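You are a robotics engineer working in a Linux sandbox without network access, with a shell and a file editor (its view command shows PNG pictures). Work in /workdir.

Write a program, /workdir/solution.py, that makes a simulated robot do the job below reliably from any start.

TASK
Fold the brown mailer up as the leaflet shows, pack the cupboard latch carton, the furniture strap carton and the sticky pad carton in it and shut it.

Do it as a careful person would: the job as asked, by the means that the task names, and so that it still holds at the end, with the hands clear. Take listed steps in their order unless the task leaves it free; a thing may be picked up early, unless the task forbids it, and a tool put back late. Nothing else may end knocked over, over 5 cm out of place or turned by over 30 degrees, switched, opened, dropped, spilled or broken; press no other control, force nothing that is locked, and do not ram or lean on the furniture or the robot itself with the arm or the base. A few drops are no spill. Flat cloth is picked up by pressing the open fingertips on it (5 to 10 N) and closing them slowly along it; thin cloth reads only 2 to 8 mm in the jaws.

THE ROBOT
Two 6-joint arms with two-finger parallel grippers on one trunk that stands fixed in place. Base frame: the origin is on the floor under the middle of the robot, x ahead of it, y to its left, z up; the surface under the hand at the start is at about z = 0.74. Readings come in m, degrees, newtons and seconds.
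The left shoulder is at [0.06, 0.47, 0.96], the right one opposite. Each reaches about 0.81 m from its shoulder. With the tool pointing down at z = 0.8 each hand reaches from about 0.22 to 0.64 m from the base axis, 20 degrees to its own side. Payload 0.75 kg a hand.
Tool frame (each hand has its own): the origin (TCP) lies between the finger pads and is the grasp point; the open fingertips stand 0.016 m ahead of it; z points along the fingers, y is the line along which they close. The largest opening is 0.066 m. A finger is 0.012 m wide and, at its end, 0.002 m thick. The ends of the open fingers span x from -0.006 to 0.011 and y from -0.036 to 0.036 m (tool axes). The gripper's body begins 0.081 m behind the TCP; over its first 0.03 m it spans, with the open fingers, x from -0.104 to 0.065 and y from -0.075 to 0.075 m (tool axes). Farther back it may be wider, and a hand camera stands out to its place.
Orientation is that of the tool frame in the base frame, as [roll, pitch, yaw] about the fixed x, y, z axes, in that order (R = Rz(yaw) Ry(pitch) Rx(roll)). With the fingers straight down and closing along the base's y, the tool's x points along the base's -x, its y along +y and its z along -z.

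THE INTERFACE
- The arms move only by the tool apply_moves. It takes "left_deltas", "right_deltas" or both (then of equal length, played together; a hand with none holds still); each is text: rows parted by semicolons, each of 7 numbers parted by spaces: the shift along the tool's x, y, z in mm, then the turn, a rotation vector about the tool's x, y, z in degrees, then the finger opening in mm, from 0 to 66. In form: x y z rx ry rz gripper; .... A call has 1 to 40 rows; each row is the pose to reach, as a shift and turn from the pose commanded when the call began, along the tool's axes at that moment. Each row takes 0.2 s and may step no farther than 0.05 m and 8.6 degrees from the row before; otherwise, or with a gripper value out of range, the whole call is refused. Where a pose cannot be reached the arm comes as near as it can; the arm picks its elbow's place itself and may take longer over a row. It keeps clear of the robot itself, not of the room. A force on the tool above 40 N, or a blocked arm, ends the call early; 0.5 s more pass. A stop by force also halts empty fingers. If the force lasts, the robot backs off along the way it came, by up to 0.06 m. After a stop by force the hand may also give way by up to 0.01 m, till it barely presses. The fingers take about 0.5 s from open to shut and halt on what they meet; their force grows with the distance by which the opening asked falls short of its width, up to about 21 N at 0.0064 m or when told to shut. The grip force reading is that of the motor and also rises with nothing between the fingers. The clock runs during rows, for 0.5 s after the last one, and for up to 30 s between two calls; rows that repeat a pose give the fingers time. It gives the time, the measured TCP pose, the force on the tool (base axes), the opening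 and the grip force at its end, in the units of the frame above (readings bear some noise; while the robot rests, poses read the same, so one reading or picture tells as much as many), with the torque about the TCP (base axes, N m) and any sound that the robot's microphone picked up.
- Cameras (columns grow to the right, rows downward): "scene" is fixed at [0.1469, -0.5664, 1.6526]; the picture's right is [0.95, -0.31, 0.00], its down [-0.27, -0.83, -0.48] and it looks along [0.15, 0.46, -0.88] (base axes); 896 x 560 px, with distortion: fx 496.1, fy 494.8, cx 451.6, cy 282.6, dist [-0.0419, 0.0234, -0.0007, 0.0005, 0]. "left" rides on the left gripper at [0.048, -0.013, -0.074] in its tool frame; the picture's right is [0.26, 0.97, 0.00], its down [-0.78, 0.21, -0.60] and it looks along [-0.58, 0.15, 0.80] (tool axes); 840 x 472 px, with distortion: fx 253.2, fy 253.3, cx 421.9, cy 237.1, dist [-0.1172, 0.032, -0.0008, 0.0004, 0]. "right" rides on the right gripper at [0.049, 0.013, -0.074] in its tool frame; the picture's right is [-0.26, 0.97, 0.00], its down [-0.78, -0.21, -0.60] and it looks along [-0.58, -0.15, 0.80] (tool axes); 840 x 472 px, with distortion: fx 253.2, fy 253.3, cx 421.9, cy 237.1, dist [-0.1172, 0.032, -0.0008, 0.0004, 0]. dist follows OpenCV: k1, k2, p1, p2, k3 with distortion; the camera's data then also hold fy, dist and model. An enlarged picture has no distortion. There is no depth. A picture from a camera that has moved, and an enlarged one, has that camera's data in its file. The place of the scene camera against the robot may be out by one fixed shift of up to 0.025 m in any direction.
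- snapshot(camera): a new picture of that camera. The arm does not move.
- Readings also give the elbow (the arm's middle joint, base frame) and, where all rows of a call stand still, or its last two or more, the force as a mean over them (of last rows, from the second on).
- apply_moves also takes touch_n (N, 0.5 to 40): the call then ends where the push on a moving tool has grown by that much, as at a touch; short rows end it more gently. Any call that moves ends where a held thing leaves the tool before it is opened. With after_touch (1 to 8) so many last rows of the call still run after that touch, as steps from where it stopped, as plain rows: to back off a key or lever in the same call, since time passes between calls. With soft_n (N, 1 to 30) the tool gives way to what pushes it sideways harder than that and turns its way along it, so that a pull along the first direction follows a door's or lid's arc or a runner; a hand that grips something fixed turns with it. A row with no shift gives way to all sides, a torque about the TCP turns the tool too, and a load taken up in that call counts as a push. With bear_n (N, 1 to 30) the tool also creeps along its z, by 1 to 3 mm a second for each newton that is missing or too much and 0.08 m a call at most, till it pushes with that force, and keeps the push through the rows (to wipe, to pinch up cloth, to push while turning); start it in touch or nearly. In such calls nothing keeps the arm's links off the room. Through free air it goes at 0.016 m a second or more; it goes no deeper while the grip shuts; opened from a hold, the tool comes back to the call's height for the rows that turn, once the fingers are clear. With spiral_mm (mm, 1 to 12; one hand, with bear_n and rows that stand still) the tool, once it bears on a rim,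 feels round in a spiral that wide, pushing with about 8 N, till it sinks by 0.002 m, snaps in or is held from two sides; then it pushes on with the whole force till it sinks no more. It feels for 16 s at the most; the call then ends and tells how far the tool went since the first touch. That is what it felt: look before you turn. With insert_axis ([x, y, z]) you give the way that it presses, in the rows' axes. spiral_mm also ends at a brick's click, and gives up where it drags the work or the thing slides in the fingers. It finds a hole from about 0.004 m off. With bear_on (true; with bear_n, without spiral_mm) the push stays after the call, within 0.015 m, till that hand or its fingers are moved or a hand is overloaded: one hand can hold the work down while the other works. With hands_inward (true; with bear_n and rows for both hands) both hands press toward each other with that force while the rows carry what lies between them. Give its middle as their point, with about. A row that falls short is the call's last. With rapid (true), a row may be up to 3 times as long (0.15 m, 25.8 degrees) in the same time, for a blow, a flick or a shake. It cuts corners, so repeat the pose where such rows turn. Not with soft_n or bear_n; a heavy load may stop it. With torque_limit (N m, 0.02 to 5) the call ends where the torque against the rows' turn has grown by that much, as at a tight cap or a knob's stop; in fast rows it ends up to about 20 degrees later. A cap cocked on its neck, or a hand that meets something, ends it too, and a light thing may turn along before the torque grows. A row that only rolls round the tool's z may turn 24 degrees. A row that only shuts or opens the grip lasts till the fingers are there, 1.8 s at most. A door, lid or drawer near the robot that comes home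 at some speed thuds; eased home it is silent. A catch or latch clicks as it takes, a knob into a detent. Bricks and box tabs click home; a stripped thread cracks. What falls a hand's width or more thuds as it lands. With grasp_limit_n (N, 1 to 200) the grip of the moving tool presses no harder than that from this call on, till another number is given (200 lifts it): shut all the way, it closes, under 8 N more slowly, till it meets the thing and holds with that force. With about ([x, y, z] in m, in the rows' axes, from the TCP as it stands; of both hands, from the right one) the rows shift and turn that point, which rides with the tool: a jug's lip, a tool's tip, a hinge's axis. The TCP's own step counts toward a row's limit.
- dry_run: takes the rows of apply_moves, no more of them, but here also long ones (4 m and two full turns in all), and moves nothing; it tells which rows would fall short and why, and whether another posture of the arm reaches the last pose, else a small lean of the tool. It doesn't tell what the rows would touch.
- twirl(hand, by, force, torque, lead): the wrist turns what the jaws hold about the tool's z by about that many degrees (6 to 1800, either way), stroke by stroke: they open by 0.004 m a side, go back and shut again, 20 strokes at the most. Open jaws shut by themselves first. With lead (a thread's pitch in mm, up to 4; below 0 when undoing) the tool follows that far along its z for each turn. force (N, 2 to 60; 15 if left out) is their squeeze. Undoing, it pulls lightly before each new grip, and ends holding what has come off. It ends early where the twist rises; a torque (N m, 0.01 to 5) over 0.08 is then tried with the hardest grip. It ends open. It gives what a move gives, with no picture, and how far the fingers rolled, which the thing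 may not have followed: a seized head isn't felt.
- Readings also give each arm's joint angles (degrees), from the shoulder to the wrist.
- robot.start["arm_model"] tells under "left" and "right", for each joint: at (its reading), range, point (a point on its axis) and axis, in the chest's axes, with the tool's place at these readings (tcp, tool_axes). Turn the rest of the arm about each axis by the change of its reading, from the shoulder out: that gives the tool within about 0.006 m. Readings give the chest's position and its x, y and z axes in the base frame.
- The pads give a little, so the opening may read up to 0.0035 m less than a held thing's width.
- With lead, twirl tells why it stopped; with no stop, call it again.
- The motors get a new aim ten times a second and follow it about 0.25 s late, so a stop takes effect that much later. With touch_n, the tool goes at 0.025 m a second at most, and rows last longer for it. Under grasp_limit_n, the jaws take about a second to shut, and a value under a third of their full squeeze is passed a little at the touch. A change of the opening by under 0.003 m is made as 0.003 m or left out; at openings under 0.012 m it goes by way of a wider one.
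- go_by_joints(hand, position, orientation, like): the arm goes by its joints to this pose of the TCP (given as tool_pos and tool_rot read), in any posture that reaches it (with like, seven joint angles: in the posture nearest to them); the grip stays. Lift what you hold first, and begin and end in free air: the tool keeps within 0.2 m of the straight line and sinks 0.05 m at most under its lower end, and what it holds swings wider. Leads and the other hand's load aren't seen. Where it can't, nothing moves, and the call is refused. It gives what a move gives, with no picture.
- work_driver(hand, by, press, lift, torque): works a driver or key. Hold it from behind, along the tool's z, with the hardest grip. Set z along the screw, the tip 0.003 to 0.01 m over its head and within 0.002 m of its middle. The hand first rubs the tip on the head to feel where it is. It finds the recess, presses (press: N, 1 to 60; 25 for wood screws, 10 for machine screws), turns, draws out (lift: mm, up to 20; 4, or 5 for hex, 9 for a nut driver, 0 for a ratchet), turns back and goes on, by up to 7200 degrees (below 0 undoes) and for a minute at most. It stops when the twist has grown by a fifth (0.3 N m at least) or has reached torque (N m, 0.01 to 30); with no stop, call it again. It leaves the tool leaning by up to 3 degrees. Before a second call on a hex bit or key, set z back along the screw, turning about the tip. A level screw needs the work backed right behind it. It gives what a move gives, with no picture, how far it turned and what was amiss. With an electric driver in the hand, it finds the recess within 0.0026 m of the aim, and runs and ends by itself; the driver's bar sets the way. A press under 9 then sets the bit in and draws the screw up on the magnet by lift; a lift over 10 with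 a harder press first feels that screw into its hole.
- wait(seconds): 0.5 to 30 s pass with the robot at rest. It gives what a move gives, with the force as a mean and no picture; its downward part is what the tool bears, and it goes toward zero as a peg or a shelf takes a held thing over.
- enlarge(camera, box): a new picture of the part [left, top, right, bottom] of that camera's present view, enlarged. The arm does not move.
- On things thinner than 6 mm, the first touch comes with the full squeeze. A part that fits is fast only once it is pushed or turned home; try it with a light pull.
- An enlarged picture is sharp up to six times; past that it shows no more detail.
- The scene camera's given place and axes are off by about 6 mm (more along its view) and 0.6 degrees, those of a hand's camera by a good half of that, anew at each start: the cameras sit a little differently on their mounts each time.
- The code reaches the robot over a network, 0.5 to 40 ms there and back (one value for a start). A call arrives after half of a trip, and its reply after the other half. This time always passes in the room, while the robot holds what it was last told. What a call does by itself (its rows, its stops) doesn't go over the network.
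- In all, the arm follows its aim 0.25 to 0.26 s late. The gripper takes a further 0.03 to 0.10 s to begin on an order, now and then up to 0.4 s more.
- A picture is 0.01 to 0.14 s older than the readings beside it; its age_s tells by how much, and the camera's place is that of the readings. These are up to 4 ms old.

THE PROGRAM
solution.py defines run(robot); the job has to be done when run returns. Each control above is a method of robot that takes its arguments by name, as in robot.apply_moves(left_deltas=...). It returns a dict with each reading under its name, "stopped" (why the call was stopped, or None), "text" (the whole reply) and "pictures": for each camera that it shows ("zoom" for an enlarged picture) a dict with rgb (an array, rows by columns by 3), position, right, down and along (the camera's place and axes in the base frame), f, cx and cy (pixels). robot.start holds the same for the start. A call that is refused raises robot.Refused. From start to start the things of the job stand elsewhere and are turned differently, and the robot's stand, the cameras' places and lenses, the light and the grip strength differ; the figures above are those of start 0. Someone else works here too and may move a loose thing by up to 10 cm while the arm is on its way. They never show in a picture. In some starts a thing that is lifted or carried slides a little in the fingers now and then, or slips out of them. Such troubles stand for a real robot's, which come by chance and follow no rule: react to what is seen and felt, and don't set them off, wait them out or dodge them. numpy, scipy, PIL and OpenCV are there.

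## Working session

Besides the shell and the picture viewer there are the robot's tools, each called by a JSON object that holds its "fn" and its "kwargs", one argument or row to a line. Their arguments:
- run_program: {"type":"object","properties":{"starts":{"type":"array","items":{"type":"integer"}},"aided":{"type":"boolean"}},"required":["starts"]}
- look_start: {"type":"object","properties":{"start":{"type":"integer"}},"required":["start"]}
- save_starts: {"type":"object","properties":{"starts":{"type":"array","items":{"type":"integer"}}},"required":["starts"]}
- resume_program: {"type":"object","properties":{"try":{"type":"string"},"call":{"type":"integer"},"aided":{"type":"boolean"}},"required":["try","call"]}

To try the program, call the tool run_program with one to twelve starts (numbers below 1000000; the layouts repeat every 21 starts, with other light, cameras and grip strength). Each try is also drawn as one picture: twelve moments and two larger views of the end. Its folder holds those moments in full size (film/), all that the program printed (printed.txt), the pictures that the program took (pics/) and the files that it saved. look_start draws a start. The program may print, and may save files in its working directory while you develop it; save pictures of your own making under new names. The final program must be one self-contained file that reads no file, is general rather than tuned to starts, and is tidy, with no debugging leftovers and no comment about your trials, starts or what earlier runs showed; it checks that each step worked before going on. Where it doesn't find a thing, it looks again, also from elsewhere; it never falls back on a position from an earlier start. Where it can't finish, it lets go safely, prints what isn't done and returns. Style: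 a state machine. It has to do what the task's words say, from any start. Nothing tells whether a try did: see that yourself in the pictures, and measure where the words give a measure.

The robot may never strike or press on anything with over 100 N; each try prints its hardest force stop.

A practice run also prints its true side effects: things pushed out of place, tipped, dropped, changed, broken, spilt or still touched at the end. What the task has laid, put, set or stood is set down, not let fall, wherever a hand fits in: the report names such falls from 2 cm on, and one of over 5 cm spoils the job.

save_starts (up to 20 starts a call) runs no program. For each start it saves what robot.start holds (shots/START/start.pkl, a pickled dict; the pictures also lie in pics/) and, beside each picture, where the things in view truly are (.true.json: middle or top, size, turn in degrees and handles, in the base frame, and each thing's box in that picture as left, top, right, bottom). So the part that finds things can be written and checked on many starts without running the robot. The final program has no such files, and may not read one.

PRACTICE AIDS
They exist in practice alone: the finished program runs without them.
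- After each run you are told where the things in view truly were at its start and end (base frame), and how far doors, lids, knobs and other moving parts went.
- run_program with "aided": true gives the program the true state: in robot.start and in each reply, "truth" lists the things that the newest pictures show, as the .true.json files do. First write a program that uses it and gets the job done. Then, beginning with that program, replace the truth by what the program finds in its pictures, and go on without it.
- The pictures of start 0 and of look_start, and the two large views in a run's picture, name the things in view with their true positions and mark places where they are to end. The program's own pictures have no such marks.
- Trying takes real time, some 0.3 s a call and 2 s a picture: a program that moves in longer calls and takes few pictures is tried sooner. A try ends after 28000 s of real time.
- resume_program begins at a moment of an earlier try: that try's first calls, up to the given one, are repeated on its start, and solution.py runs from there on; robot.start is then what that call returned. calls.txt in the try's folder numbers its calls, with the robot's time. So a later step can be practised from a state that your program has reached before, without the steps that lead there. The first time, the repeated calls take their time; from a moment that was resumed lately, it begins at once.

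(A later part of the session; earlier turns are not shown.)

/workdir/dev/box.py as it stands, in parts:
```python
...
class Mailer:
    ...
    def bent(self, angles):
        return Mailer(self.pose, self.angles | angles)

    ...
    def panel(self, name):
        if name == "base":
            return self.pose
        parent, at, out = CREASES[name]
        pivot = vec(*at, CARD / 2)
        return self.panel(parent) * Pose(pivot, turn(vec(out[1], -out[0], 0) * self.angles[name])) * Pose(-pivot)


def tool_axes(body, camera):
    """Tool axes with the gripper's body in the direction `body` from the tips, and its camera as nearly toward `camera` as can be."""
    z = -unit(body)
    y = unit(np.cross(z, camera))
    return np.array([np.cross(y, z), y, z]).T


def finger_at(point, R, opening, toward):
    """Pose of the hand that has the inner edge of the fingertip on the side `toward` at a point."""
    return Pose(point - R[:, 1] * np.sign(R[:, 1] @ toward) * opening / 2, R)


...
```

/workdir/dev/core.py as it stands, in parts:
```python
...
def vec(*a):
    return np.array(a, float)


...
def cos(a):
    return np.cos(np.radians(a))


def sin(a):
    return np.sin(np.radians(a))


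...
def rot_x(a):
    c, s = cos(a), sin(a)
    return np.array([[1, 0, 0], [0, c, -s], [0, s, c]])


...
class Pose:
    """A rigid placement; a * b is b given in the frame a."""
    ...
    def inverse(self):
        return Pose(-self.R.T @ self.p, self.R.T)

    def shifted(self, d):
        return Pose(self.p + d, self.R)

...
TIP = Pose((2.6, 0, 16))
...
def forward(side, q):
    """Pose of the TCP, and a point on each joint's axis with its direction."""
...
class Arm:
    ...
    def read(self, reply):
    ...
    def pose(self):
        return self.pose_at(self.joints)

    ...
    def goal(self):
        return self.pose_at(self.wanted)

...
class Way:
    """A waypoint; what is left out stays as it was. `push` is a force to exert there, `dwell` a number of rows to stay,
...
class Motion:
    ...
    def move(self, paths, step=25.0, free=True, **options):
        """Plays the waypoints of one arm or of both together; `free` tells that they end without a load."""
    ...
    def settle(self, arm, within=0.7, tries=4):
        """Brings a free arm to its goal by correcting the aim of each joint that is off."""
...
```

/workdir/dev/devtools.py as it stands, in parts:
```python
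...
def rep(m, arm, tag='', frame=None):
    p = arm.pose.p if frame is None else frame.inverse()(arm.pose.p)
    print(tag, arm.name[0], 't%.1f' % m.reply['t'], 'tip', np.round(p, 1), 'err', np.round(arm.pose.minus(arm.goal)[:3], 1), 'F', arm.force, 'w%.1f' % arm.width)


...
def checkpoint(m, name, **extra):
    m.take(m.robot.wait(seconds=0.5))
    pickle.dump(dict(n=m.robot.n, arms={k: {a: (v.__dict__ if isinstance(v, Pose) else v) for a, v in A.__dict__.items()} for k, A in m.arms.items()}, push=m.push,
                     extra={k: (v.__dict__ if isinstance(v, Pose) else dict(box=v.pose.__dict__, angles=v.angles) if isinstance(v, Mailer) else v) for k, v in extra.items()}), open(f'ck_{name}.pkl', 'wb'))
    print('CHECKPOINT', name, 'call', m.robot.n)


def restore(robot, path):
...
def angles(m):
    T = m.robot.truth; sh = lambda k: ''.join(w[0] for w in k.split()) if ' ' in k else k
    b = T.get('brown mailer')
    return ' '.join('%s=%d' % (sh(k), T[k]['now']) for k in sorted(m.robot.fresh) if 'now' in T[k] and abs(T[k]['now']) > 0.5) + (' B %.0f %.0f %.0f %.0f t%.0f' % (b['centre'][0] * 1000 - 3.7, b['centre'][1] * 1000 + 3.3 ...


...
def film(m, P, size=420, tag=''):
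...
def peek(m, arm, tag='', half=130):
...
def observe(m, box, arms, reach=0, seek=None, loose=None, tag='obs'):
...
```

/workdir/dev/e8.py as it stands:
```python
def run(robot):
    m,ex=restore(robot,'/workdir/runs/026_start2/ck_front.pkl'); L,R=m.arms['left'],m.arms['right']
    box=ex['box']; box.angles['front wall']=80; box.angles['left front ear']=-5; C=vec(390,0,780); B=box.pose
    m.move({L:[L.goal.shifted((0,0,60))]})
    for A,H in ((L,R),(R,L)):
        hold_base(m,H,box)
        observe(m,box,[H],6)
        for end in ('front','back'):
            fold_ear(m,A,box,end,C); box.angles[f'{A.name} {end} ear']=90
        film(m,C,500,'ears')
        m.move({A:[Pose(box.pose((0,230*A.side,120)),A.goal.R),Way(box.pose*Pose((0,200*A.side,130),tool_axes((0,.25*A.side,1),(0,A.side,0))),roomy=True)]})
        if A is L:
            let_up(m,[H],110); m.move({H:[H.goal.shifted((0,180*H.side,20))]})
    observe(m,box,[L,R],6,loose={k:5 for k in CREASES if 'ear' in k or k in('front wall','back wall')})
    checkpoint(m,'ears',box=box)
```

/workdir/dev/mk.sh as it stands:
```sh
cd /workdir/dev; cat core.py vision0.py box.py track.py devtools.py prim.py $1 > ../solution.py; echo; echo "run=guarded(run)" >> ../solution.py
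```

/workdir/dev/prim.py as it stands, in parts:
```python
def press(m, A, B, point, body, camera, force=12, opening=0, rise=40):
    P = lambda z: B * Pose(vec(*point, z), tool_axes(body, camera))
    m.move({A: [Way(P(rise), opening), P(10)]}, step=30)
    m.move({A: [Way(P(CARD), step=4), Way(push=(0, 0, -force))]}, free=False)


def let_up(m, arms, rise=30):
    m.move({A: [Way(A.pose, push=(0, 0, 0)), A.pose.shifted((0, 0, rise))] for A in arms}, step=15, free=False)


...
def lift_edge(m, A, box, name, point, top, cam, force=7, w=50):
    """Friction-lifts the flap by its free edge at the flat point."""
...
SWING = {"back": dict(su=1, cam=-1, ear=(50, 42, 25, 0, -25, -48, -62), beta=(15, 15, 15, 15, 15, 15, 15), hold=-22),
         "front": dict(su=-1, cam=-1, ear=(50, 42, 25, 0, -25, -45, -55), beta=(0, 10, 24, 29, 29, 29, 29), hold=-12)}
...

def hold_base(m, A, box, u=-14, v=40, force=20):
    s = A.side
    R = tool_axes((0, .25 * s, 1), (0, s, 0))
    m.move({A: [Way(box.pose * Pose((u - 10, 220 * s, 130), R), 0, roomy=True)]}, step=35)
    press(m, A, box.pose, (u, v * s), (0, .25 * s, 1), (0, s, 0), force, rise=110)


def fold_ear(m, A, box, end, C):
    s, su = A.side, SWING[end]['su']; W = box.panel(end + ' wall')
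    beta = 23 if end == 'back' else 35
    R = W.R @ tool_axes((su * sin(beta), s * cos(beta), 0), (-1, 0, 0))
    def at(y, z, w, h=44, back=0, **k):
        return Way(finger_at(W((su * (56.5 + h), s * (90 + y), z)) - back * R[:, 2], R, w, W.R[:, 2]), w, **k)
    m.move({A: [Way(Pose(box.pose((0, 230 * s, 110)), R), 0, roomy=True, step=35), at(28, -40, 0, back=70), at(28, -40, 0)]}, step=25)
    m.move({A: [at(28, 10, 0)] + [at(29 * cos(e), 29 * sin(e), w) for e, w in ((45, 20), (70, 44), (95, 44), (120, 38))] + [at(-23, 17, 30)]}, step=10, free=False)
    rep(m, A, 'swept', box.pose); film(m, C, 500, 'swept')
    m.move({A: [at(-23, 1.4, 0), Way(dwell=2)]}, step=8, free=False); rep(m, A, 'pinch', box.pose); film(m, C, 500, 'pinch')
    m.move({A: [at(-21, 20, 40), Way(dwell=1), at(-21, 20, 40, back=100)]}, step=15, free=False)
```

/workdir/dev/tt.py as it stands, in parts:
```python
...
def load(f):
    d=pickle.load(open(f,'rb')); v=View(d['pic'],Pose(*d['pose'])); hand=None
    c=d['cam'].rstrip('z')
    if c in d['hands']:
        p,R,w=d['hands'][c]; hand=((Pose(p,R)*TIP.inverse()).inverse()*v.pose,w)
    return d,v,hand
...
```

View /workdir/v/a.png

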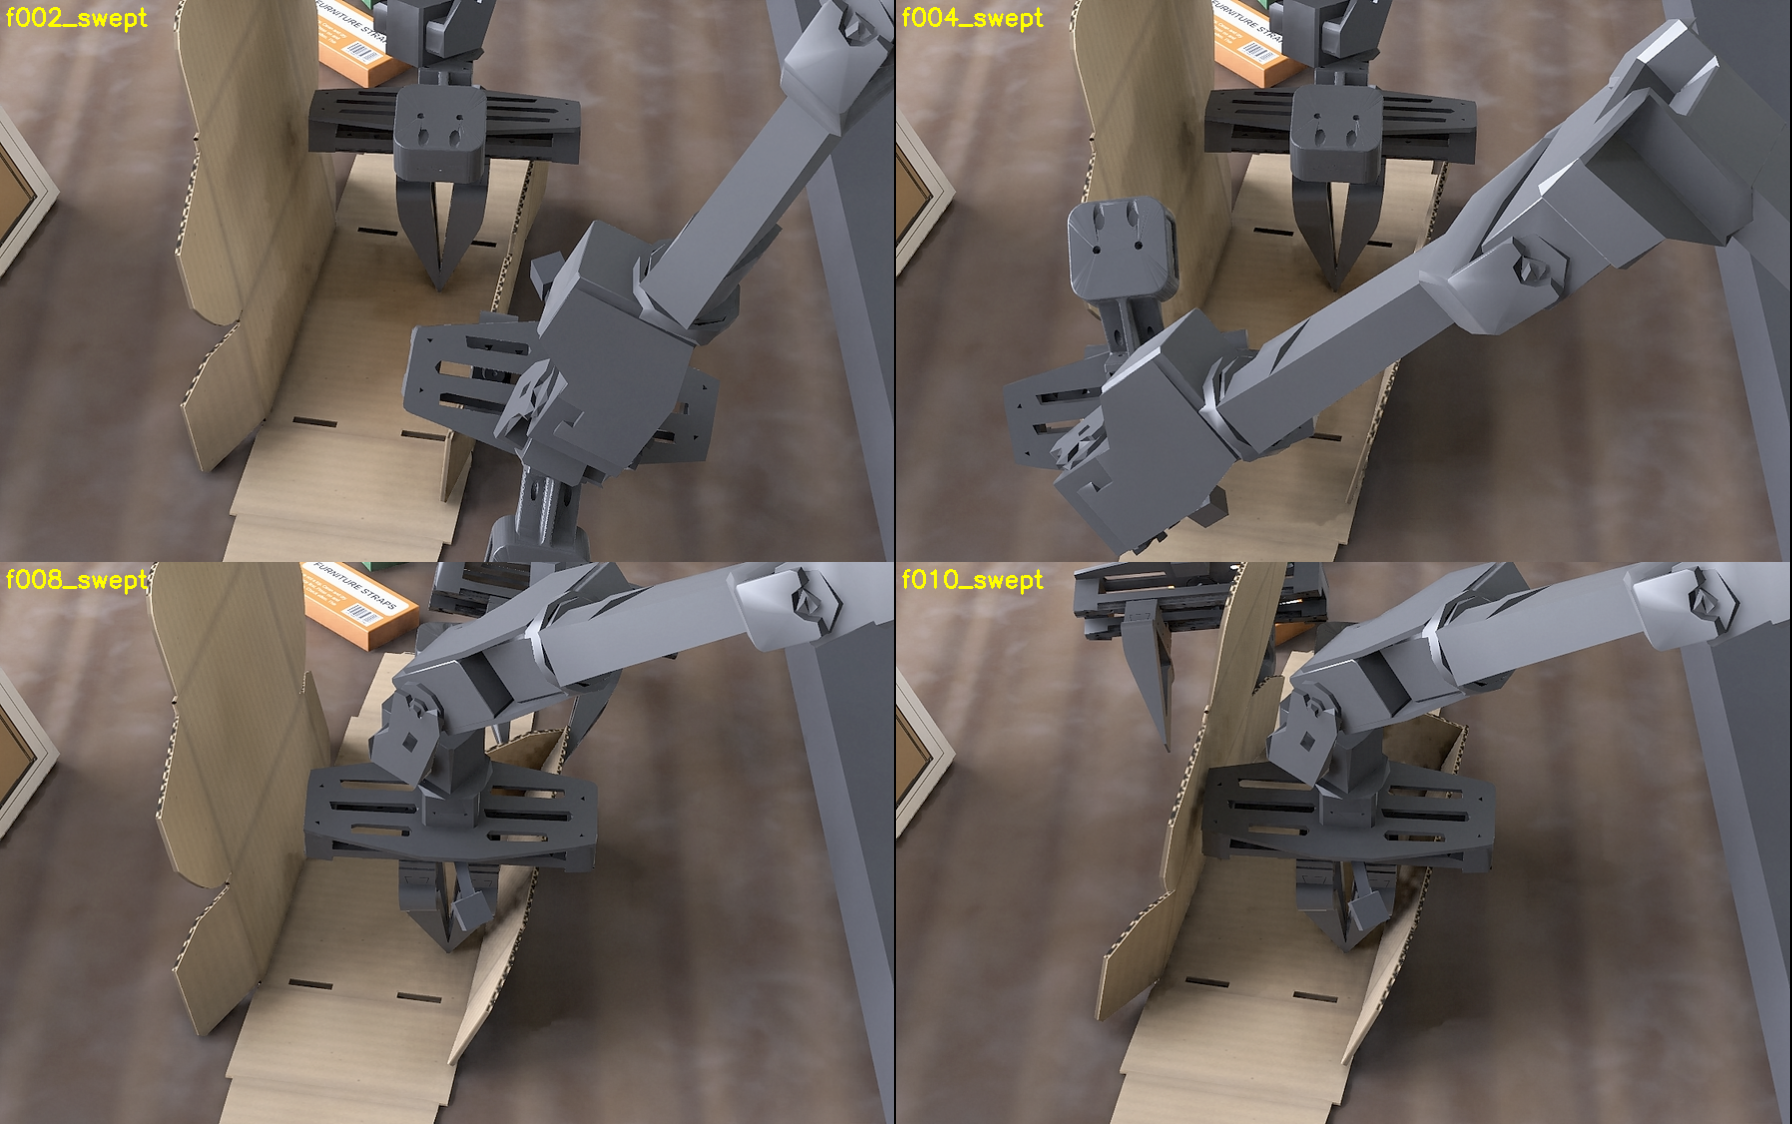

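```bash
cd /workdir/dev; grep -l "wait\|dwell=[3-9]" e*.py ../runs/0*/solution.py | head -0; for i in ../runs/0{1,2}*; do sed -n '/^def run/,$p' $i/solution.py | grep -c "wait(" ; done | tr '\n' ' '; cat > sv.py <<'E'
import sys,pickle
exec(open('/workdir/dev/core.py').read()); np.set_printoptions(precision=1, suppress=True, linewidth=170)
S=pickle.load(open('/workdir/runs/%s/servo.pkl'%sys.argv[1],'rb'))
for s in S:
    if float(sys.argv[2])<=s['t']<=float(sys.argv[3]):
        P=(forward(s['side'],s['q'])[0]*TIP).p; W=(forward(s['side'],s['wanted'])[0]*TIP).p
        print('%.1f'%s['t'],'LR'[s['side']<0],P,'err',P-W,'F',s['F'],'push',s['push'],'q',np.round(s['q']).astype(int),s['stopped'] or '')
E
python3 sv.py 027_start2 275 292; python3 - <<'E'
import pickle,numpy as np
for i in (1,2,4):
    d=pickle.load(open('/workdir/runs/027_start2/pic%03d.pkl'%i,'rb')); print(np.round(d['hands']['right'][0],1),np.round(d['hands']['left'][0],1))
E
```

```text
0 0 0 1 1 1 0 1 0 0 0 0 0 0 0 0 0 0 275.0 R [ 369.2 -205.   875.8] err [ 0.4 -0.4  2.5] F [ 4.   3.3 -0.1] push [0. 0. 0.] q [ 34  11 111  18  50 -62] 
277.7 R [383.9 -25.9 752.8] err [-4.4  1.  -1.5] F [-0.8  0.9  2.1] push [0. 0. 0.] q [ 50  46  77  15  47 -45] 
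280.1 R [387.6 -25.7 746.6] err [-0.7  1.2 -0.6] F [-6.  -4.9 28.1] push [  0.   0. -20.] q [ 50  47  77  14  46 -44] 
283.2 L [322.5 147.9 781.2] err [-0.4 -0.6  0.2] F [-1.6  1.1  3.1] push [0. 0. 0.] q [ 32  30 137 125  48  -6] 
286.3 L [361.3  93.1 791.2] err [-0.6 -2.  -0.1] F [-3.6  1.8  2.4] push [0. 0. 0.] q [ 36  33 123 119  42   8] 
287.7 L [362.3  93.9 791.1] err [ 1.  -1.3 -0.1] F [1.3 0.8 0.3] push [0. 0. 0.] q [ 36  33 123 120  42   6] 
290.3 L [353.1 178.4 847.7] err [ 0.3 -1.2  0.1] F [ 3.3 -1.9 -4.3] push [0. 0. 0.] q [ 23  17 136 104  46  13] 
[381.9 -20.2 742.4] [348.8 189.3 848. ]
[389.7 -26.6 742.2] [336.8  84.4 784.6]
[389.8 -26.4 742.1] [464.7  79.3 782.2]
```

```bash
cd /workdir/dev; cat > e9.py <<'E'
def run(robot):
    m,ex=restore(robot,'/workdir/runs/026_start2/ck_front.pkl'); L,R=m.arms['left'],m.arms['right']
    box=ex['box']; box.angles['front wall']=77; box.angles['left front ear']=-5; C=vec(350,90,780); B=box.pose
    m.move({L:[L.goal.shifted((0,0,60))]})
    hold_base(m,R,box); A=L; s=1; su=-1; beta=35; W = box.panel('front wall')
    checkpoint(m,'held',box=box)
    Rr = W.R @ tool_axes((su * sin(beta), s * cos(beta), 0), (-1, 0, 0))
    def at(y, z, w, h=44, back=0, **k):
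        return Way(finger_at(W((su * (56.5 + h), s * (90 + y), z)) - back * Rr[:, 2], Rr, w, W.R[:, 2]), w, **k)
    m.move({A: [Way(Pose(box.pose((0, 230 * s, 110)), Rr), 0, roomy=True, step=35), at(28, -40, 0, back=70), at(28, -40, 0)]}, step=25)
    film(m,C,250,'start')
    for y,z,w in ((28,-10,0),(28,0,0),(28,10,0),(20,20,20),(10,27,44),(-3,29,44)):
        m.move({A:[at(y,z,w)]},step=10,free=False); rep(m,A,'%d %d'%(y,z),B); print('   R',B.inverse()(R.pose.p),R.force); film(m,C,250,'%d_%d'%(y,z)); peek(m,A,'p',200)
E
sh mk.sh e9.py
```

```text
(no output)
```

{"fn": "resume_program", "kwargs": {
  "try": "026_start2",
  "call": 241,
  "aided": true
}}

```text
start 2: the program ran to its end; ended at 290 s after 26 calls; force stops 0; side effects: mailer is still touched; mailer left front ear is still touched; picture: runs/028_start2/film.png
truly, at the start (base frame, m): brown mailer middle [0.323, -0.035, 0.741], turned -109.0 degrees; cupboard latch carton middle [0.394, 0.347, 0.748], turned -29.0 degrees; brown mailer inside top [0.327, -0.036, 0.743], turned -109.0 degrees; furniture strap carton middle [0.433, -0.279, 0.748], turned 149.0 degrees; sticky pad carton middle [0.417, -0.375, 0.748], turned 26.0 degrees; brown mailer left front ear middle [0.275, 0.103, 0.741], turned to -0.0 degrees (shut 90.0, open 0.0); brown mailer left outer wall middle [0.364, 0.087, 0.741], turned to -0.0 degrees (shut 90.0, open 0.0); brown mailer front wall middle [0.237, -0.006, 0.741], turned to 0.0 degrees (shut 90.0, open 0.0); brown mailer left wall top middle [0.376, 0.123, 0.741], turned to 0.0 degrees (shut 90.0, open 0.0); brown mailer left inner wall middle [0.388, 0.158, 0.741], turned to 0.0 degrees (shut 90.0, open 0.0); brown mailer right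 inner wall middle [0.258, -0.227, 0.741], turned to 0.0 degrees (shut 90.0, open 0.0); brown mailer right wall top middle [0.27, -0.192, 0.741], turned to 0.0 degrees (shut 90.0, open 0.0); brown mailer right back ear middle [0.371, -0.172, 0.741], turned to 0.0 degrees (shut 90.0, open 0.0); brown mailer right outer wall middle [0.282, -0.156, 0.741], turned to -0.0 degrees (shut 90.0, open 0.0); brown mailer left back ear middle [0.445, 0.046, 0.741], turned to 0.0 degrees (shut 90.0, open 0.0); brown mailer right lid wing middle [0.459, -0.194, 0.741], turned to 0.0 degrees (shut 90.0, open 0.0)
truly, at the end (base frame, m): brown mailer middle [0.409, 0.012, 0.742], turned -96.0 degrees; cupboard latch carton middle [0.4, 0.378, 0.748], turned -12.0 degrees; brown mailer inside top [0.413, 0.011, 0.744], turned -96.0 degrees; furniture strap carton middle [0.455, -0.292, 0.748], turned 134.0 degrees; sticky pad carton middle [0.417, -0.375, 0.748], turned 26.0 degrees; brown mailer left front ear middle [0.379, 0.128, 0.774], turned to 24.0 degrees (shut 90.0, open 0.0); brown mailer front wall middle [0.358, 0.016, 0.776], turned to 99.3 degrees (shut 90.0, open 0.0); brown mailer right front ear middle [0.344, -0.098, 0.774], turned to -5.3 degrees (shut 90.0, open 0.0); brown mailer back wall middle [0.471, 0.005, 0.776], turned to 80.0 degrees (shut 90.0, open 0.0); brown mailer left outer wall middle [0.421, 0.139, 0.742], turned to -1.9 degrees (shut 90.0, open 0.0); brown mailer right outer wall middle [0.396, -0.116, 0.742], turned to 0.8 degrees (shut 90.0, open 0.0); brown mailer left wall top middle [0.425, 0.177, 0.741], turned to 1.5 degrees (shut 90.0, open 0.0); brown mailer right back ear middle [0.465, -0.109, 0.773], turned to -12.8 degrees (shut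 90.0, open 0.0); brown mailer right wall top middle [0.392, -0.153, 0.742], turned to -0.1 degrees (shut 90.0, open 0.0); brown mailer left inner wall middle [0.429, 0.214, 0.742], turned to 0.1 degrees (shut 90.0, open 0.0); brown mailer lid middle [0.486, 0.003, 0.864], turned to -0.0 degrees (shut 90.0, open 0.0)
truly, parts that move: brown mailer left front ear turns from 90 (shut) to 0 (open) degrees: -0 at the start, -5.1 to 24.1 on the way, 24 at the end; brown mailer left outer wall turns from 90 (shut) to 0 (open) degrees: -0 at the start, -1.9 to 0.6 on the way, -1.9 at the end; brown mailer front wall turns from 90 (shut) to 0 (open) degrees: 0 at the start, 0 to 99.3 on the way, 99.3 at the end; brown mailer left wall top turns from 90 (shut) to 0 (open) degrees: 0 at the start, 0 to 1.5 on the way, 1.5 at the end; brown mailer left inner wall turns from 90 (shut) to 0 (open) degrees: 0 at the start, 0 to 0.1 on the way, 0.1 at the end; brown mailer right inner wall turns from 90 (shut) to 0 (open) degrees: 0 at the start, 0 to 0.3 on the way, 0.3 at the end; brown mailer right wall top turns from 90 (shut) to 0 (open) degrees: 0 at the start, -0.1 to 0 on the way, -0.1 at the end; brown mailer right back ear turns from 90 (shut) to 0 (open) degrees: 0 at the start, -12.8 to 0 on the way, -12.8 at the end
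CHECKPOINT held call 246
  [1 start] bw=80 fw=77 lfe=-5 rbe=-12 rfe=-5 B 399 17 0 -2 t0
28 -10 l t285.2 tip [-77.4 117.4  40.2] err [ 0.1 -0.6 -1.5] F [-1.6  0.8 -2.4] w0.0
   R [-14.92 -39.4    2.25] [-6.  -6.8 31.6]
  [2 28_-10] bw=80 fw=77 rbe=-12 rfe=-5 B 399 17 0 -2 t0
  [3 p] bw=80 fw=77 rbe=-12 rfe=-5 B 399 17 0 -2 t0
28 0 l t286.1 tip [-68.7 116.5  43. ] err [-1.  -1.5 -1. ] F [-2.8  0.8  2.2] w0.0
   R [-14.92 -39.4    2.25] [-4.6 -5.8 31.3]
  [4 28_0] bw=80 fw=77 lfe=10 rbe=-12 rfe=-5 B 399 17 0 -2 t0
  [5 p] bw=80 fw=77 lfe=10 rbe=-12 rfe=-5 B 399 17 0 -2 t0
28 10 l t286.9 tip [-58.5 116.4  45.5] err [-0.5 -1.5 -0.7] F [-4.2  1.7  1.8] w0.0
   R [-14.92 -39.4    2.25] [-5.5 -5.6 32.2]
  [6 28_10] bw=80 fw=83 lbe=-25 lfe=15 rbe=-12 rfe=-5 B 399 17 0 -2 t0
  [7 p] bw=80 fw=83 lbe=-25 lfe=15 rbe=-12 rfe=-5 B 399 17 0 -2 t0
20 20 l t288.2 tip [-57.5 109.3  45.1] err [ 0.5 -0.7 -1.1] F [-3.9  3.3  2.8] w19.8
   R [-14.82 -39.4    2.25] [-5.2 -5.6 31.9]
  [8 20_20] bw=80 fw=93 lbe=-25 lfe=23 rbe=-12 rfe=-5 B 399 17 0 -2 t0
  [9 p] bw=80 fw=93 lbe=-25 lfe=23 rbe=-12 rfe=-5 B 399 17 0 -2 t0
10 27 l t289.3 tip [-60.5 103.2  42.8] err [ 2.5  3.2 -2.3] F [-5.6  7.5  3.1] w42.8
   R [-12.54 -40.51   2.47] [-5.1 -4.6 29.8]
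  [10 10_27] bw=80 fw=96 lfe=24 lwt=0 rbe=-12 rfe=-5 B 403 16 1 -4 t0
  [11 p] bw=80 fw=96 lfe=24 lwt=0 rbe=-12 rfe=-5 B 403 16 1 -4 t0
-3 29 l t290.3 tip [-59.5  94.2  42.1] err [ 1.7  7.2 -3.4] F [-8.  14.5  6.9] w42.5
   R [-11.38 -41.12   2.58] [-2.5 -5.5 32.3]
  [12 -3_29] bw=80 fw=99 lfe=24 low=-1 lwt=1 rbe=-12 rfe=-5 row=0 B 405 15 1 -5 t0
  [13 p] bw=80 fw=99 lfe=24 low=-1 lwt=1 rbe=-12 rfe=-5 row=0 B 405 15 1 -5 t1
```

```bash
cd /workdir/dev; python3 - <<'E'
s=open('prim.py').read()
s=s[:s.index('def fold_ear')]+'''def fold_ear(m, A, box, end, C):
    s, su = A.side, SWING[end]['su']; W = box.panel(end + ' wall')
    def at(y, z, w, late=0, back=0, **k):
        beta, h = (33 - 10 * late, 18 + 20 * late) if end == 'back' else (43, 18)
        R = W.R @ tool_axes((su * sin(beta), s * cos(beta), 0), (-1, 0, 0))
        return Way(finger_at(W((su * (56.5 + h), s * (90 + y), z)) - back * R[:, 2], R, w, W.R[:, 2]), w, **k)
    z0 = min(-12, 52 * sin(box.angles[f'{A.name} {end} ear']) - 16)
    m.move({A: [Way(Pose(box.pose((0, 230 * s, 110)), at(0, 0, 0).pose.R), 0, roomy=True, step=35), at(38, z0, 0, back=70), at(38, z0, 0)]}, step=25)
    m.move({A: [at(39, 8, 0), at(32, 24, 0), at(18, 35, 44), at(0, 37, 46)]}, step=10, free=False)
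    rep(m, A, 'e90', box.pose); film(m, C, 500, 'e90')
    m.move({A: [at(-16, 30, 35, .4), at(-25, 18, 22, 1)]}, step=10, free=False)
    rep(m, A, 'swept', box.pose); film(m, C, 500, 'swept')
    m.move({A: [at(-25, 1.4, 0, 1), Way(dwell=2)]}, step=8, free=False); rep(m, A, 'pinch', box.pose); film(m, C, 500, 'pinch')
    m.move({A: [at(-20, 30, 36, 1), Way(dwell=1), at(0, 37, 46, 1), at(0, 37, 46, 1, back=90)]}, step=15, free=False)
'''
open('prim.py','w').write(s)
E
sed -i "s/box.angles\['front wall'\]=80/box.angles['front wall']=77/; s/observe(m,box,\[H\],6)/observe(m,box,[H,A],12)/" e8.py; sh mk.sh e8.py; python3 fake.py
```

```text
  ! fold_ear 1003 move l fing/lfe=0
  ! fold_ear 1004 move l fing/lfe=-1
  ! fold_ear 1006 move l rail/lfe=3
  ! fold_ear 1008 move l fing/lfe=1 fing/fw=0 rail/lfe=3
  ! fold_ear 1009 move l rail/lfe=5
  ! fold_ear 1003 move l cam/table=5
  ! fold_ear 1004 move l fing/lbe=-1 cam/table=6 dummy/llw=2
  ! fold_ear 1006 move l fing/lbe=-1 dummy/llw=-0
  ! fold_ear 1008 move l fing/lbe=-1 fing/bw=0 dummy/llw=2
  ! fold_ear 1009 move l fing/lbe=-1 dummy/llw=5
  ! fold_ear 1003 move r fing/rfe=-0
  ! fold_ear 1004 move r fing/rfe=-1
  ! fold_ear 1006 move r rail/rfe=3
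  ! fold_ear 1008 move r fing/rfe=1 fing/fw=0 rail/rfe=4
  ! fold_ear 1009 move r rail/rfe=5
  ! fold_ear 1003 move r cam/table=7
  ! fold_ear 1004 move r fing/rbe=-1 dummy/rlw=2
  ! fold_ear 1006 move r fing/rbe=-1 dummy/rlw=-0 rail/rbe=5
  ! fold_ear 1008 move r fing/rbe=-1 fing/bw=0 rail/rbe=5 dummy/rlw=2
  ! fold_ear 1009 move r dummy/rlw=5 fing/rbe=1
ok
```

{"fn": "resume_program", "kwargs": {
  "try": "026_start2",
  "call": 241,
  "aided": true
}}

```text
start 2: the program ran to its end; ended at 358 s after 53 calls; force stops 0; side effects: mailer is still touched; picture: runs/029_start2/film.png
truly, at the start (base frame, m): brown mailer middle [0.323, -0.035, 0.741], turned -109.0 degrees; cupboard latch carton middle [0.394, 0.347, 0.748], turned -29.0 degrees; brown mailer inside top [0.327, -0.036, 0.743], turned -109.0 degrees; furniture strap carton middle [0.433, -0.279, 0.748], turned 149.0 degrees; sticky pad carton middle [0.417, -0.375, 0.748], turned 26.0 degrees; brown mailer left front ear middle [0.275, 0.103, 0.741], turned to -0.0 degrees (shut 90.0, open 0.0); brown mailer left outer wall middle [0.364, 0.087, 0.741], turned to -0.0 degrees (shut 90.0, open 0.0); brown mailer front wall middle [0.237, -0.006, 0.741], turned to 0.0 degrees (shut 90.0, open 0.0); brown mailer left wall top middle [0.376, 0.123, 0.741], turned to 0.0 degrees (shut 90.0, open 0.0); brown mailer left inner wall middle [0.388, 0.158, 0.741], turned to 0.0 degrees (shut 90.0, open 0.0); brown mailer right inner wall middle [0.258, -0.227, 0.741], turned to 0.0 degrees (shut 90.0, open 0.0); brown mailer right wall top middle [0.27, -0.192, 0.741], turned to 0.0 degrees (shut 90.0, open 0.0); brown mailer right back ear middle [0.371, -0.172, 0.741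], turned to 0.0 degrees (shut 90.0, open 0.0); brown mailer right outer wall middle [0.282, -0.156, 0.741], turned to -0.0 degrees (shut 90.0, open 0.0); brown mailer left back ear middle [0.445, 0.046, 0.741], turned to 0.0 degrees (shut 90.0, open 0.0); brown mailer right lid wing middle [0.459, -0.194, 0.741], turned to 0.0 degrees (shut 90.0, open 0.0)
truly, at the end (base frame, m): brown mailer middle [0.407, 0.013, 0.741], turned -92.0 degrees; cupboard latch carton middle [0.4, 0.378, 0.748], turned -12.0 degrees; brown mailer inside top [0.411, 0.013, 0.743], turned -92.0 degrees; furniture strap carton middle [0.455, -0.292, 0.748], turned 134.0 degrees; sticky pad carton middle [0.417, -0.375, 0.748], turned 26.0 degrees; brown mailer left front ear middle [0.37, 0.105, 0.78], turned to 90.3 degrees (shut 90.0, open 0.0); brown mailer front wall middle [0.342, 0.016, 0.774], turned to 74.3 degrees (shut 90.0, open 0.0); brown mailer left back ear middle [0.449, 0.102, 0.779], turned to 90.2 degrees (shut 90.0, open 0.0); brown mailer left outer wall middle [0.412, 0.141, 0.742], turned to 0.1 degrees (shut 90.0, open 0.0); brown mailer back wall middle [0.471, 0.011, 0.775], turned to 78.3 degrees (shut 90.0, open 0.0); brown mailer left wall top middle [0.414, 0.179, 0.742], turned to -0.1 degrees (shut 90.0, open 0.0); brown mailer right lid wing middle [0.484, -0.097, 0.863], turned to 0.1 degrees (shut 90.0, open 0.0); brown mailer right front ear middle [0.362, -0.075, 0.78], turned to 90.3 degrees (shut 90.0, open 0.0); brown mailer right inner wall middle [0.399, -0.19, 0.742], turned to 0.3 degrees (shut 90.0, open 0.0); brown mailer right back ear middle [0.442, -0.078, 0.779], turned to 90.6 degrees (shut 90.0, open 0.0); brown mailer right wall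 top middle [0.401, -0.152, 0.742], turned to -0.1 degrees (shut 90.0, open 0.0)
truly, parts that move: brown mailer left front ear turns from 90 (shut) to 0 (open) degrees: -0 at the start, -5.1 to 172 on the way, 90.3 at the end; brown mailer left outer wall turns from 90 (shut) to 0 (open) degrees: -0 at the start, -0 to 0.6 on the way, 0.1 at the end; brown mailer front wall turns from 90 (shut) to 0 (open) degrees: 0 at the start, 0 to 77.1 on the way, 74.3 at the end; brown mailer left wall top turns from 90 (shut) to 0 (open) degrees: 0 at the start, -0.1 to 0 on the way, -0.1 at the end; brown mailer left inner wall turns from 90 (shut) to 0 (open) degrees: 0 at the start, 0 to 0 on the way, 0 at the end; brown mailer right inner wall turns from 90 (shut) to 0 (open) degrees: 0 at the start, 0 to 0.3 on the way, 0.3 at the end; brown mailer right wall top turns from 90 (shut) to 0 (open) degrees: 0 at the start, -0.1 to 0 on the way, -0.1 at the end; brown mailer right back ear turns from 90 (shut) to 0 (open) degrees: 0 at the start, -12.8 to 172 on the way, 90.6 at the end
  <2 obs> [398.   21.1] -2.0  235/306 | bw=80 fw=77 lfe=-5 rbe=-12 rfe=-5 B 399 17 0 -2 t0
e90 l t286.0 tip [-44.1  90.4  21.6] err [ 4.1  0.2 -0.1] F [-2.6  2.7  2.1] w46.5
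  [3 e90] bw=80 fw=76 lbe=-25 lfe=92 rbe=-12 rfe=-5 B 399 17 0 -2 t0
swept l t287.4 tip [-50.9  66.9  19.5] err [ 4.3  1.8 -0.7] F [-2.   3.8  2.2] w22.0
  [4 swept] bw=80 fw=75 lbe=-25 lfe=142 rbe=-12 rfe=-5 B 399 17 0 -2 t0
pinch l t288.8 tip [-58.1  64.4  18.4] err [ 2.5 -0.7 -0.5] F [ 7.3 -6.3 -3.8] w5.6
  [5 pinch] bw=80 fw=74 lbe=-25 lfe=172 rbe=-12 rfe=-5 B 399 17 0 -2 t0
e90 l t302.0 tip [49.2 91.6 18.7] err [ 1.9  1.6 -2.5] F [-3.6  2.1  3. ] w46.5
  [6 e90] bw=86 fw=73 lbe=88 lfe=90 rbe=-12 rfe=-5 B 400 17 0 -2 t0
swept l t303.4 tip [59.6 67.6 34.9] err [ 2.1  2.5 -4.8] F [-4.9  3.7  3.2] w22.0
  [7 swept] bw=74 fw=73 lbe=139 lfe=90 lid=0 rbe=-12 rfe=-5 B 400 17 0 -2 t0
pinch l t304.7 tip [64.2 66.9 35.4] err [ 1.1  1.8 -3.3] F [-6.2  3.9  2.4] w4.7
  [8 pinch] bw=79 fw=73 lbe=172 lfe=90 lid=0 rbe=-12 rfe=-5 B 400 17 0 -2 t0
  [9 ears] bw=79 fw=73 lbe=90 rbe=-12 rfe=-5 B 400 17 0 -2 t0
  <11 obs> [401.9  14.6] -2.2  144/204 | bw=78 fw=73 lbe=90 lfe=90 lid=0 B 402 16 0 -2 t0
e90 r t332.4 tip [-45.2 -88.8  20.9] err [ 3.1  1.1 -0.8] F [-2.1 -4.5  1.8] w46.8
  [12 e90] bw=78 fw=75 lbe=90 lfe=90 rbe=-12 rfe=97 B 402 16 0 -2 t0
swept r t333.8 tip [-51.7 -65.3  18.9] err [ 3.4 -0.4 -1.3] F [-2.1 -4.7  2.2] w22.0
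  [13 swept] bw=78 fw=73 lbe=90 lfe=90 rbe=-12 rfe=146 B 403 16 0 -1 t0
pinch r t335.2 tip [-57.5 -63.1  17.5] err [ 3.1  1.8 -1.4] F [6.  6.5 0.3] w5.9
  [14 pinch] bw=78 fw=76 lbe=90 lfe=90 rbe=-12 rfe=172 B 403 16 0 -1 t0
e90 r t347.9 tip [ 49.6 -89.7  20.3] err [ 2.3  0.2 -0.9] F [-4.4 -4.2  3.8] w46.8
  [15 e90] bw=84 fw=74 lbe=90 lfe=90 rbe=94 rfe=90 B 403 16 0 -1 t0
swept r t349.3 tip [ 60.1 -67.1  36.7] err [ 2.3 -2.2 -3. ] F [-4.9 -2.6  2.8] w22.0
  [16 swept] bw=73 fw=74 lbe=90 lfe=90 rbe=142 rfe=90 B 403 16 0 -1 t0
pinch r t350.7 tip [ 64.1 -66.6  37.3] err [ 0.9 -1.6 -1.4] F [-5.9 -5.4  3.4] w5.0
  [17 pinch] bw=78 fw=74 lbe=90 lfe=90 lid=0 rbe=172 rfe=90 B 403 16 0 -1 t0
  [18 ears] bw=78 fw=74 lbe=90 lfe=90 rbe=90 B 403 16 0 -1 t0
  <20 obs> [403.6  15.7] -2.1 fw=75~0.4 bw=80~0.4 lfe=91~0.5 lbe=91~0.2 rfe=96~1.7 rbe=93~1.1 249/370 | bw=78 fw=74 lbe=90 lfe=90 rbe=90 rfe=90 B 403 16 0 -1 t0
CHECKPOINT ears call 294
```

```bash
cd /workdir/dev; python3 - <<'E'
s=open('prim.py').read()
s=s.replace('''def hold_base(m, A, box, u=-14, v=40, force=20):
    s = A.side
    R = tool_axes((0, .25 * s, 1), (0, s, 0))''','''def hold_base(m, A, box, u=-14, v=40, force=20, cam=1):
    s = A.side
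    R = tool_axes((0, .22 * s, 1), (0, s * cam, 0))''').replace("press(m, A, box.pose, (u, v * s), (0, .25 * s, 1), (0, s, 0), force, rise=110)","press(m, A, box.pose, (u, v * s), (0, .22 * s, 1), (0, s * cam, 0), force, rise=110)")
s+='''

def roll_side(m, A, H, box, C):
    s, B = A.side, box.pose; n = A.name; o = B.R @ (0, s, 0)
    def at(h1, h23, d, lean, w=0, gap=0, z=0, **k):
        b = box.bent({n + ' outer wall': h1, n + ' wall top': h23 / 2, n + ' inner wall': h23 / 2})
        P = b.panel(n + ' inner wall')((0, s * (169.1 + d + gap), z)); R = B.R @ tool_axes((0, s * sin(lean), cos(lean)), X)
        if w is None:
            O = b.panel(n + ' outer wall').inverse(); y = R[:, 1] * np.sign(R[:, 1] @ o)
            w = min(64, (-1.5 - O(P)[2]) / (O.R @ y)[2])
        return Way(finger_at(P, R, w + (3.4 if h1 + h23 < 130 else 0), -o), w, **k)
    tip = lambda: B.inverse()(A.pose.p)
    E = 65.7
    m.move({A: [Way(Pose(B((0, 240 * s, 100)), at(0, 0, 0, 32).pose.R), 0, roomy=True, step=35), at(0, 0, E, 32, gap=3.5, z=40)]}); observe(m, box, [A, H], 6); B = box.pose
    m.move({A: [at(0, 0, E, 32, gap=3.5, z=10)]}); m.settle(A)
    m.move({A: [at(0, 0, E, 32, gap=3.5, step=3), Way(push=(0, 0, -5))]}, free=False); print('down', tip())
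    m.move({A: [at(0, 0, E, 32, push=-6 * o - 4 * Z, step=2), Way(push=-6 * o - 2 * Z, dwell=1)]}, free=False); print('edge', tip())
    m.move({A: [at(0, a, E, 32 + a / 3, z=1, push=-6 * (o * cos(a) + Z * sin(a)), step=5) for a in np.linspace(0, 45, 6)[1:]]}, free=False)
    rep(m, A, 'lifted', B); film(m, C, 500, 'lifted')
    m.move({A: [at(0, 60, 56, 45, push=(0, 0, 0)), at(0, 75, 48, 45), at(8, 85, 45, 42), at(25, 88, 44, 38), at(45, 90, 43, 30, 20)]}, step=10, free=False)
    rep(m, A, 'h45', B); film(m, C, 500, 'h45')
    m.move({A: [at(65, 90, 42, 25, 56), at(80, 90, 42, 22, None), at(88, 100, 42, 18, None), at(90, 115, 42, 12, None)]}, step=10, free=False)
    rep(m, A, 'h90', B); film(m, C, 500, 'h90')
    checkpoint(m, 'h90' + n, box=box)
    m.move({A: [at(90, 135, 45, 8, None), at(90, 155, 47, 4, None), at(90, 170, 47, 2, None)]}, step=8, free=False)
    rep(m, A, 'h170', B); film(m, C, 500, 'h170')
    m.move({A: [Way(Pose(B((0, 90 * s, 24)), at(0, 0, 0, 0).pose.R), 0), Way(dwell=3)]}, step=8, free=False)
    rep(m, A, 'squeezed', B); film(m, C, 500, 'squeezed'); print(m.reply['text'][:400])
    m.move({A: [Way(push=(0, 0, -20)), Way(dwell=2)]}, free=False)
    rep(m, A, 'pressed', B); film(m, C, 500, 'pressed'); print(m.reply['text'][:400])
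    m.move({A: [Way(A.pose, push=(0, 0, 0)), Way(opening=30, dwell=3)]}, free=False)
    rep(m, A, 'opened', B); film(m, C, 500, 'opened')
'''
open('prim.py','w').write(s)
E
cat > e9.py <<'E'
def run(robot):
    m,ex=restore(robot,'/workdir/runs/029_start2/ck_ears.pkl'); L,R=m.arms['left'],m.arms['right']
    box=ex['box']; C=vec(400,-20,780)
    let_up(m,[L],110); m.move({L:[L.goal.shifted((0,180,20))]})
    hold_base(m,L,box,v=42,cam=-1)
    roll_side(m,R,L,box,C)
E
sh mk.sh e9.py; python3 fake.py
```

```text
  ! let_up 914 move l fing/lfe=1
FAILED Trouble('the right arm cannot reach [ 399. -106.  823.] [ 30.  25. 111.  64.  36. 165.] [ 32.15  25.31 108.94  57.18  35.51 173.42]') [('run', 6), ('roll_side', 1029), ('move', 38), ('plan', 258), ('line', 246)]
```

```bash
cd /workdir/dev; python3 - <<'E'
s=open('prim.py').read()
s=s.replace("R = B.R @ tool_axes((0, s * sin(lean), cos(lean)), X)","R = B.R @ rot_x(-s * lean) @ tool_axes((-.27 * min(1, h1 / 45), 0, 1), -X)")
s=s.replace("P = b.panel(n + ' inner wall')((0, s * (169.1","P = b.panel(n + ' inner wall')((-3, s * (169.1")
s=s.replace("Way(Pose(B((0, 90 * s, 24)), at(0, 0, 0, 0).pose.R), 0)","Way(Pose(B((-3, 90 * s, 24)), at(90, 0, 0, 0).pose.R), 0)")
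open('prim.py','w').write(s)
E
sh mk.sh e9.py; python3 fake.py
```

```text
  ! let_up 914 move l fing/lfe=1
  ! roll_side 1034 move r other=12
  ! roll_side 1036 move r fing/rfe=-1 other=15
  ! roll_side 1038 move r fing/rfe=-1 other=15
  ! roll_side 1040 move r fing/rfe=-1 other=15
ok
```

{"fn": "resume_program", "kwargs": {
  "try": "029_start2",
  "call": 294,
  "aided": true
}}

```text
start 2: the program ran to its end; ended at 403 s after 29 calls; force stops 0; side effects: mailer is still touched; mailer right back ear is still touched; picture: runs/030_start2/film.png
truly, at the start (base frame, m): brown mailer middle [0.323, -0.035, 0.741], turned -109.0 degrees; cupboard latch carton middle [0.394, 0.347, 0.748], turned -29.0 degrees; brown mailer inside top [0.327, -0.036, 0.743], turned -109.0 degrees; furniture strap carton middle [0.433, -0.279, 0.748], turned 149.0 degrees; sticky pad carton middle [0.417, -0.375, 0.748], turned 26.0 degrees; brown mailer left front ear middle [0.275, 0.103, 0.741], turned to -0.0 degrees (shut 90.0, open 0.0); brown mailer left outer wall middle [0.364, 0.087, 0.741], turned to -0.0 degrees (shut 90.0, open 0.0); brown mailer front wall middle [0.237, -0.006, 0.741], turned to 0.0 degrees (shut 90.0, open 0.0); brown mailer left wall top middle [0.376, 0.123, 0.741], turned to 0.0 degrees (shut 90.0, open 0.0); brown mailer left inner wall middle [0.388, 0.158, 0.741], turned to 0.0 degrees (shut 90.0, open 0.0); brown mailer right inner wall middle [0.258, -0.227, 0.741], turned to 0.0 degrees (shut 90.0, open 0.0); brown mailer right wall top middle [0.27, -0.192, 0.741], turned to 0.0 degrees (shut 90.0, open 0.0); brown mailer right back ear middle [0.371, -0.172, 0.741], turned to 0.0 degrees (shut 90.0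, open 0.0); brown mailer right outer wall middle [0.282, -0.156, 0.741], turned to -0.0 degrees (shut 90.0, open 0.0); brown mailer left back ear middle [0.445, 0.046, 0.741], turned to 0.0 degrees (shut 90.0, open 0.0); brown mailer right lid wing middle [0.459, -0.194, 0.741], turned to 0.0 degrees (shut 90.0, open 0.0)
truly, at the end (base frame, m): brown mailer middle [0.408, 0.013, 0.741], turned -92.0 degrees; cupboard latch carton middle [0.4, 0.378, 0.748], turned -12.0 degrees; brown mailer inside top [0.412, 0.013, 0.743], turned -92.0 degrees; furniture strap carton middle [0.455, -0.292, 0.748], turned 134.0 degrees; sticky pad carton middle [0.417, -0.375, 0.748], turned 26.0 degrees; brown mailer right back ear middle [0.443, -0.072, 0.779], turned to 105.2 degrees (shut 90.0, open 0.0); brown mailer right front ear middle [0.365, -0.079, 0.779], turned to 81.3 degrees (shut 90.0, open 0.0); brown mailer right outer wall middle [0.402, -0.115, 0.742], turned to 0.6 degrees (shut 90.0, open 0.0); brown mailer left front ear middle [0.372, 0.104, 0.779], turned to 90.3 degrees (shut 90.0, open 0.0); brown mailer left back ear middle [0.449, 0.101, 0.779], turned to 90.2 degrees (shut 90.0, open 0.0); brown mailer front wall middle [0.344, 0.016, 0.775], turned to 77.6 degrees (shut 90.0, open 0.0); brown mailer right wall top middle [0.401, -0.153, 0.742], turned to -0.1 degrees (shut 90.0, open 0.0); brown mailer left outer wall middle [0.413, 0.141, 0.742], turned to 0.1 degrees (shut 90.0, open 0.0); brown mailer back wall middle [0.47, 0.011, 0.776], turned to 79.5 degrees (shut 90.0, open 0.0); brown mailer right inner wall middle [0.399, -0.19, 0.743], turned to 0.2 degrees (shut 90.0, open 0.0); brown mailer right lid wing middle [0.482, -0.098, 0.863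], turned to 0.1 degrees (shut 90.0, open 0.0)
truly, parts that move: brown mailer left front ear turns from 90 (shut) to 0 (open) degrees: -0 at the start, -5.1 to 172 on the way, 90.3 at the end; brown mailer left outer wall turns from 90 (shut) to 0 (open) degrees: -0 at the start, -0 to 0.6 on the way, 0.1 at the end; brown mailer front wall turns from 90 (shut) to 0 (open) degrees: 0 at the start, 0 to 81.5 on the way, 77.6 at the end; brown mailer left wall top turns from 90 (shut) to 0 (open) degrees: 0 at the start, -0.1 to 0 on the way, -0.1 at the end; brown mailer left inner wall turns from 90 (shut) to 0 (open) degrees: 0 at the start, 0 to 0 on the way, 0 at the end; brown mailer right inner wall turns from 90 (shut) to 0 (open) degrees: 0 at the start, 0 to 0.3 on the way, 0.2 at the end; brown mailer right wall top turns from 90 (shut) to 0 (open) degrees: 0 at the start, -0.1 to 0 on the way, -0.1 at the end; brown mailer right back ear turns from 90 (shut) to 0 (open) degrees: 0 at the start, -12.8 to 172 on the way, 105.2 at the end
  <2 obs> [405.1  14.2] -2.2  176/259 | bw=78 fw=74 lbe=90 lfe=90 lid=0 rfe=90 B 404 16 0 -1 t0
down [  -0.81 -238.08   -0.47]
edge [  -0.51 -234.65   -0.35]
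lifted r t387.2 tip [ -10.2 -209.    46.5] err [-6.9  7.7 -2.4] F [ 3.4  2.1 -3.5] w0.0
  [3 lifted] bw=78 fw=74 lbe=90 lfe=90 rbe=90 rfe=90 row=0 B 404 16 0 -1 t0
h45 r t390.2 tip [  -3.2 -120.2   83.3] err [-0.2  1.2 -0. ] F [ 0.5 -0.1 -3.8] w20.1
  [4 h45] bw=78 fw=74 lbe=90 lfe=90 rbe=90 rfe=90 row=0 B 404 16 0 -1 t0
h90 r t392.9 tip [ -3.3 -72.6  50.3] err [-0.3  0.1 -2.2] F [-3.5 -4.8  1.2] w48.0
  [5 h90] bw=78 fw=74 lbe=90 lfe=90 rbe=90 rfe=90 row=0 B 404 16 0 -1 t0
CHECKPOINT h90right call 315
h170 r t395.5 tip [ -2.  -86.5  22.5] err [ 1.1  0.1 -2.1] F [-4.3 -5.1  1.1] w18.9
  [6 h170] bw=78 fw=74 lbe=90 lfe=90 rbe=90 rfe=90 row=0 B 404 16 0 -1 t0
squeezed r t397.1 tip [ -1.1 -90.1  23. ] err [ 1.8 -0.2 -1. ] F [-2.3 -5.   0.4] w0.0
  [7 squeezed] bw=78 fw=74 lbe=90 lfe=90 rbe=90 rfe=87 row=0 B 404 16 0 -1 t0
t: 397.1
left_tool_pos: [0.3979, 0.0604, 0.766]
left_tool_rot: [-179.5, -16.5, -95.9]
left_wrist_force: [-1.9, 0.5, 29.6]
left_mean force: [-2.03, 1.03, 29.49]
left_ft_torque: [0.03, -0.04, -0.04]
left_gripper_width: 0.0
left_gripper_force: 16.8
left_joint angles: [45.9, 43.6, 0.0, 82.9, 17.8, 43.7, 118.2]
left_elbow: [0.2341, 0.29, 1.1359]
right_tool_pos: [0.4025, -0.0848, 0.7794]
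right_tool_rot:
pressed r t399.7 tip [  2.6 -96.7  16.4] err [ 5.4 -6.9 -7.6] F [ 2.8 -2.7 20.2] w0.0
  [8 pressed] bw=78 fw=81 lbe=90 lfe=90 rbe=90 rfe=80 row=0 B 404 16 0 -1 t0
t: 399.7
left_tool_pos: [0.398, 0.0605, 0.7659]
left_tool_rot: [-179.4, -16.5, -95.9]
left_wrist_force: [-1.1, 0.5, 28.6]
left_mean force: [-1.18, 0.09, 27.81]
left_ft_torque: [0.01, 0.06, -0.05]
left_gripper_width: 0.0
left_gripper_force: 16.3
left_joint angles: [45.9, 43.7, 0.0, 82.9, 17.8, 43.7, 118.2]
left_elbow: [0.2341, 0.29, 1.1359]
right_tool_pos: [0.406, -0.0912, 0.7729]
right_tool_rot: [
opened r t402.7 tip [  2.6 -96.3  15.2] err [-0.   0.5 -1.2] F [-3.3 -3.8  1.8] w30.1
  [9 opened] bw=79 fw=77 lbe=90 lfe=90 rbe=105 rfe=81 row=0 B 404 16 0 -1 t0
```

```bash
cd /workdir/dev; python3 - <<'E'
s=open('prim.py').read()
s=s.replace("def at(h1, h23, d, lean, w=0, gap=0, z=0, **k):","def at(h1, h23, d, lean, w=0, f=-1, gap=0, z=0, **k):")
s=s.replace("return Way(finger_at(P, R, w + (3.4 if h1 + h23 < 130 else 0), -o), w, **k)","return Way(finger_at(P, R, w, f * o), w, **k)")
a=s.index("    tip = lambda: B.inverse()(A.pose.p)\n"); b=s.index("    rep(m, A, 'h90', B)")
s=s[:a]+'''    E = 65.7
    m.move({A: [Way(Pose(B((0, 240 * s, 100)), at(0, 0, 0, 8).pose.R), 40, roomy=True, step=35), at(0, 0, E, 8, 40, 1, gap=3.5, z=45)]}); observe(m, box, [A, H], 6); B = box.pose
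    lift_edge(m, A, box, n + ' inner wall', (-3, 234.8 * s), 45, (-1, 0, 0), force=6, w=40)
    rep(m, A, 'lifted', B); film(m, C, 500, 'lifted')
    m.move({A: [at(0, 60, 56, 35, 40, 1, push=(0, 0, 0))] + [at(*x, 1) for x in ((0, 75, 48, 38, 36), (8, 85, 45, 38, 32), (25, 88, 44, 38, 30), (45, 90, 43, 36, 30), (60, 90, 43, 34, 30))]}, step=10, free=False)
    rep(m, A, 'h60', B); film(m, C, 500, 'h60')
    m.move({A: [at(60, 90, 43, 33, 15, 1), at(60, 90, 43, 33, 0, 1), at(60, 90, 42, 27, 0, dwell=1), at(60, 90, 42, 27, 20), at(60, 90, 42, 27, 40), at(60, 90, 42, 27, 60, dwell=1)]}, step=15, free=False)
    rep(m, A, 'swap', B); film(m, C, 500, 'swap')
    m.move({A: [at(70, 90, 42, 25, 60), at(80, 90, 42, 22, None), at(88, 100, 42, 18, None), at(90, 115, 42, 12, None)]}, step=10, free=False)
'''+s[b:]
s=s.replace("; print(m.reply['text'][:400])","; print([l for l in m.reply['text'].split('\\n') if not l.startswith(('left_', 'right_', 'chest', 't:'))])")
open('prim.py','w').write(s)
E
sh mk.sh e9.py; python3 fake.py
```

```text
  ! let_up 914 move l fing/lfe=1
  ! roll_side 1032 move r other=12
  ! roll_side 1034 move r fing/rfe=-1 other=15
  ! roll_side 1036 move r fing/rfe=-1 other=15
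  ! roll_side 1038 move r fing/rfe=-1 other=15
ok
```

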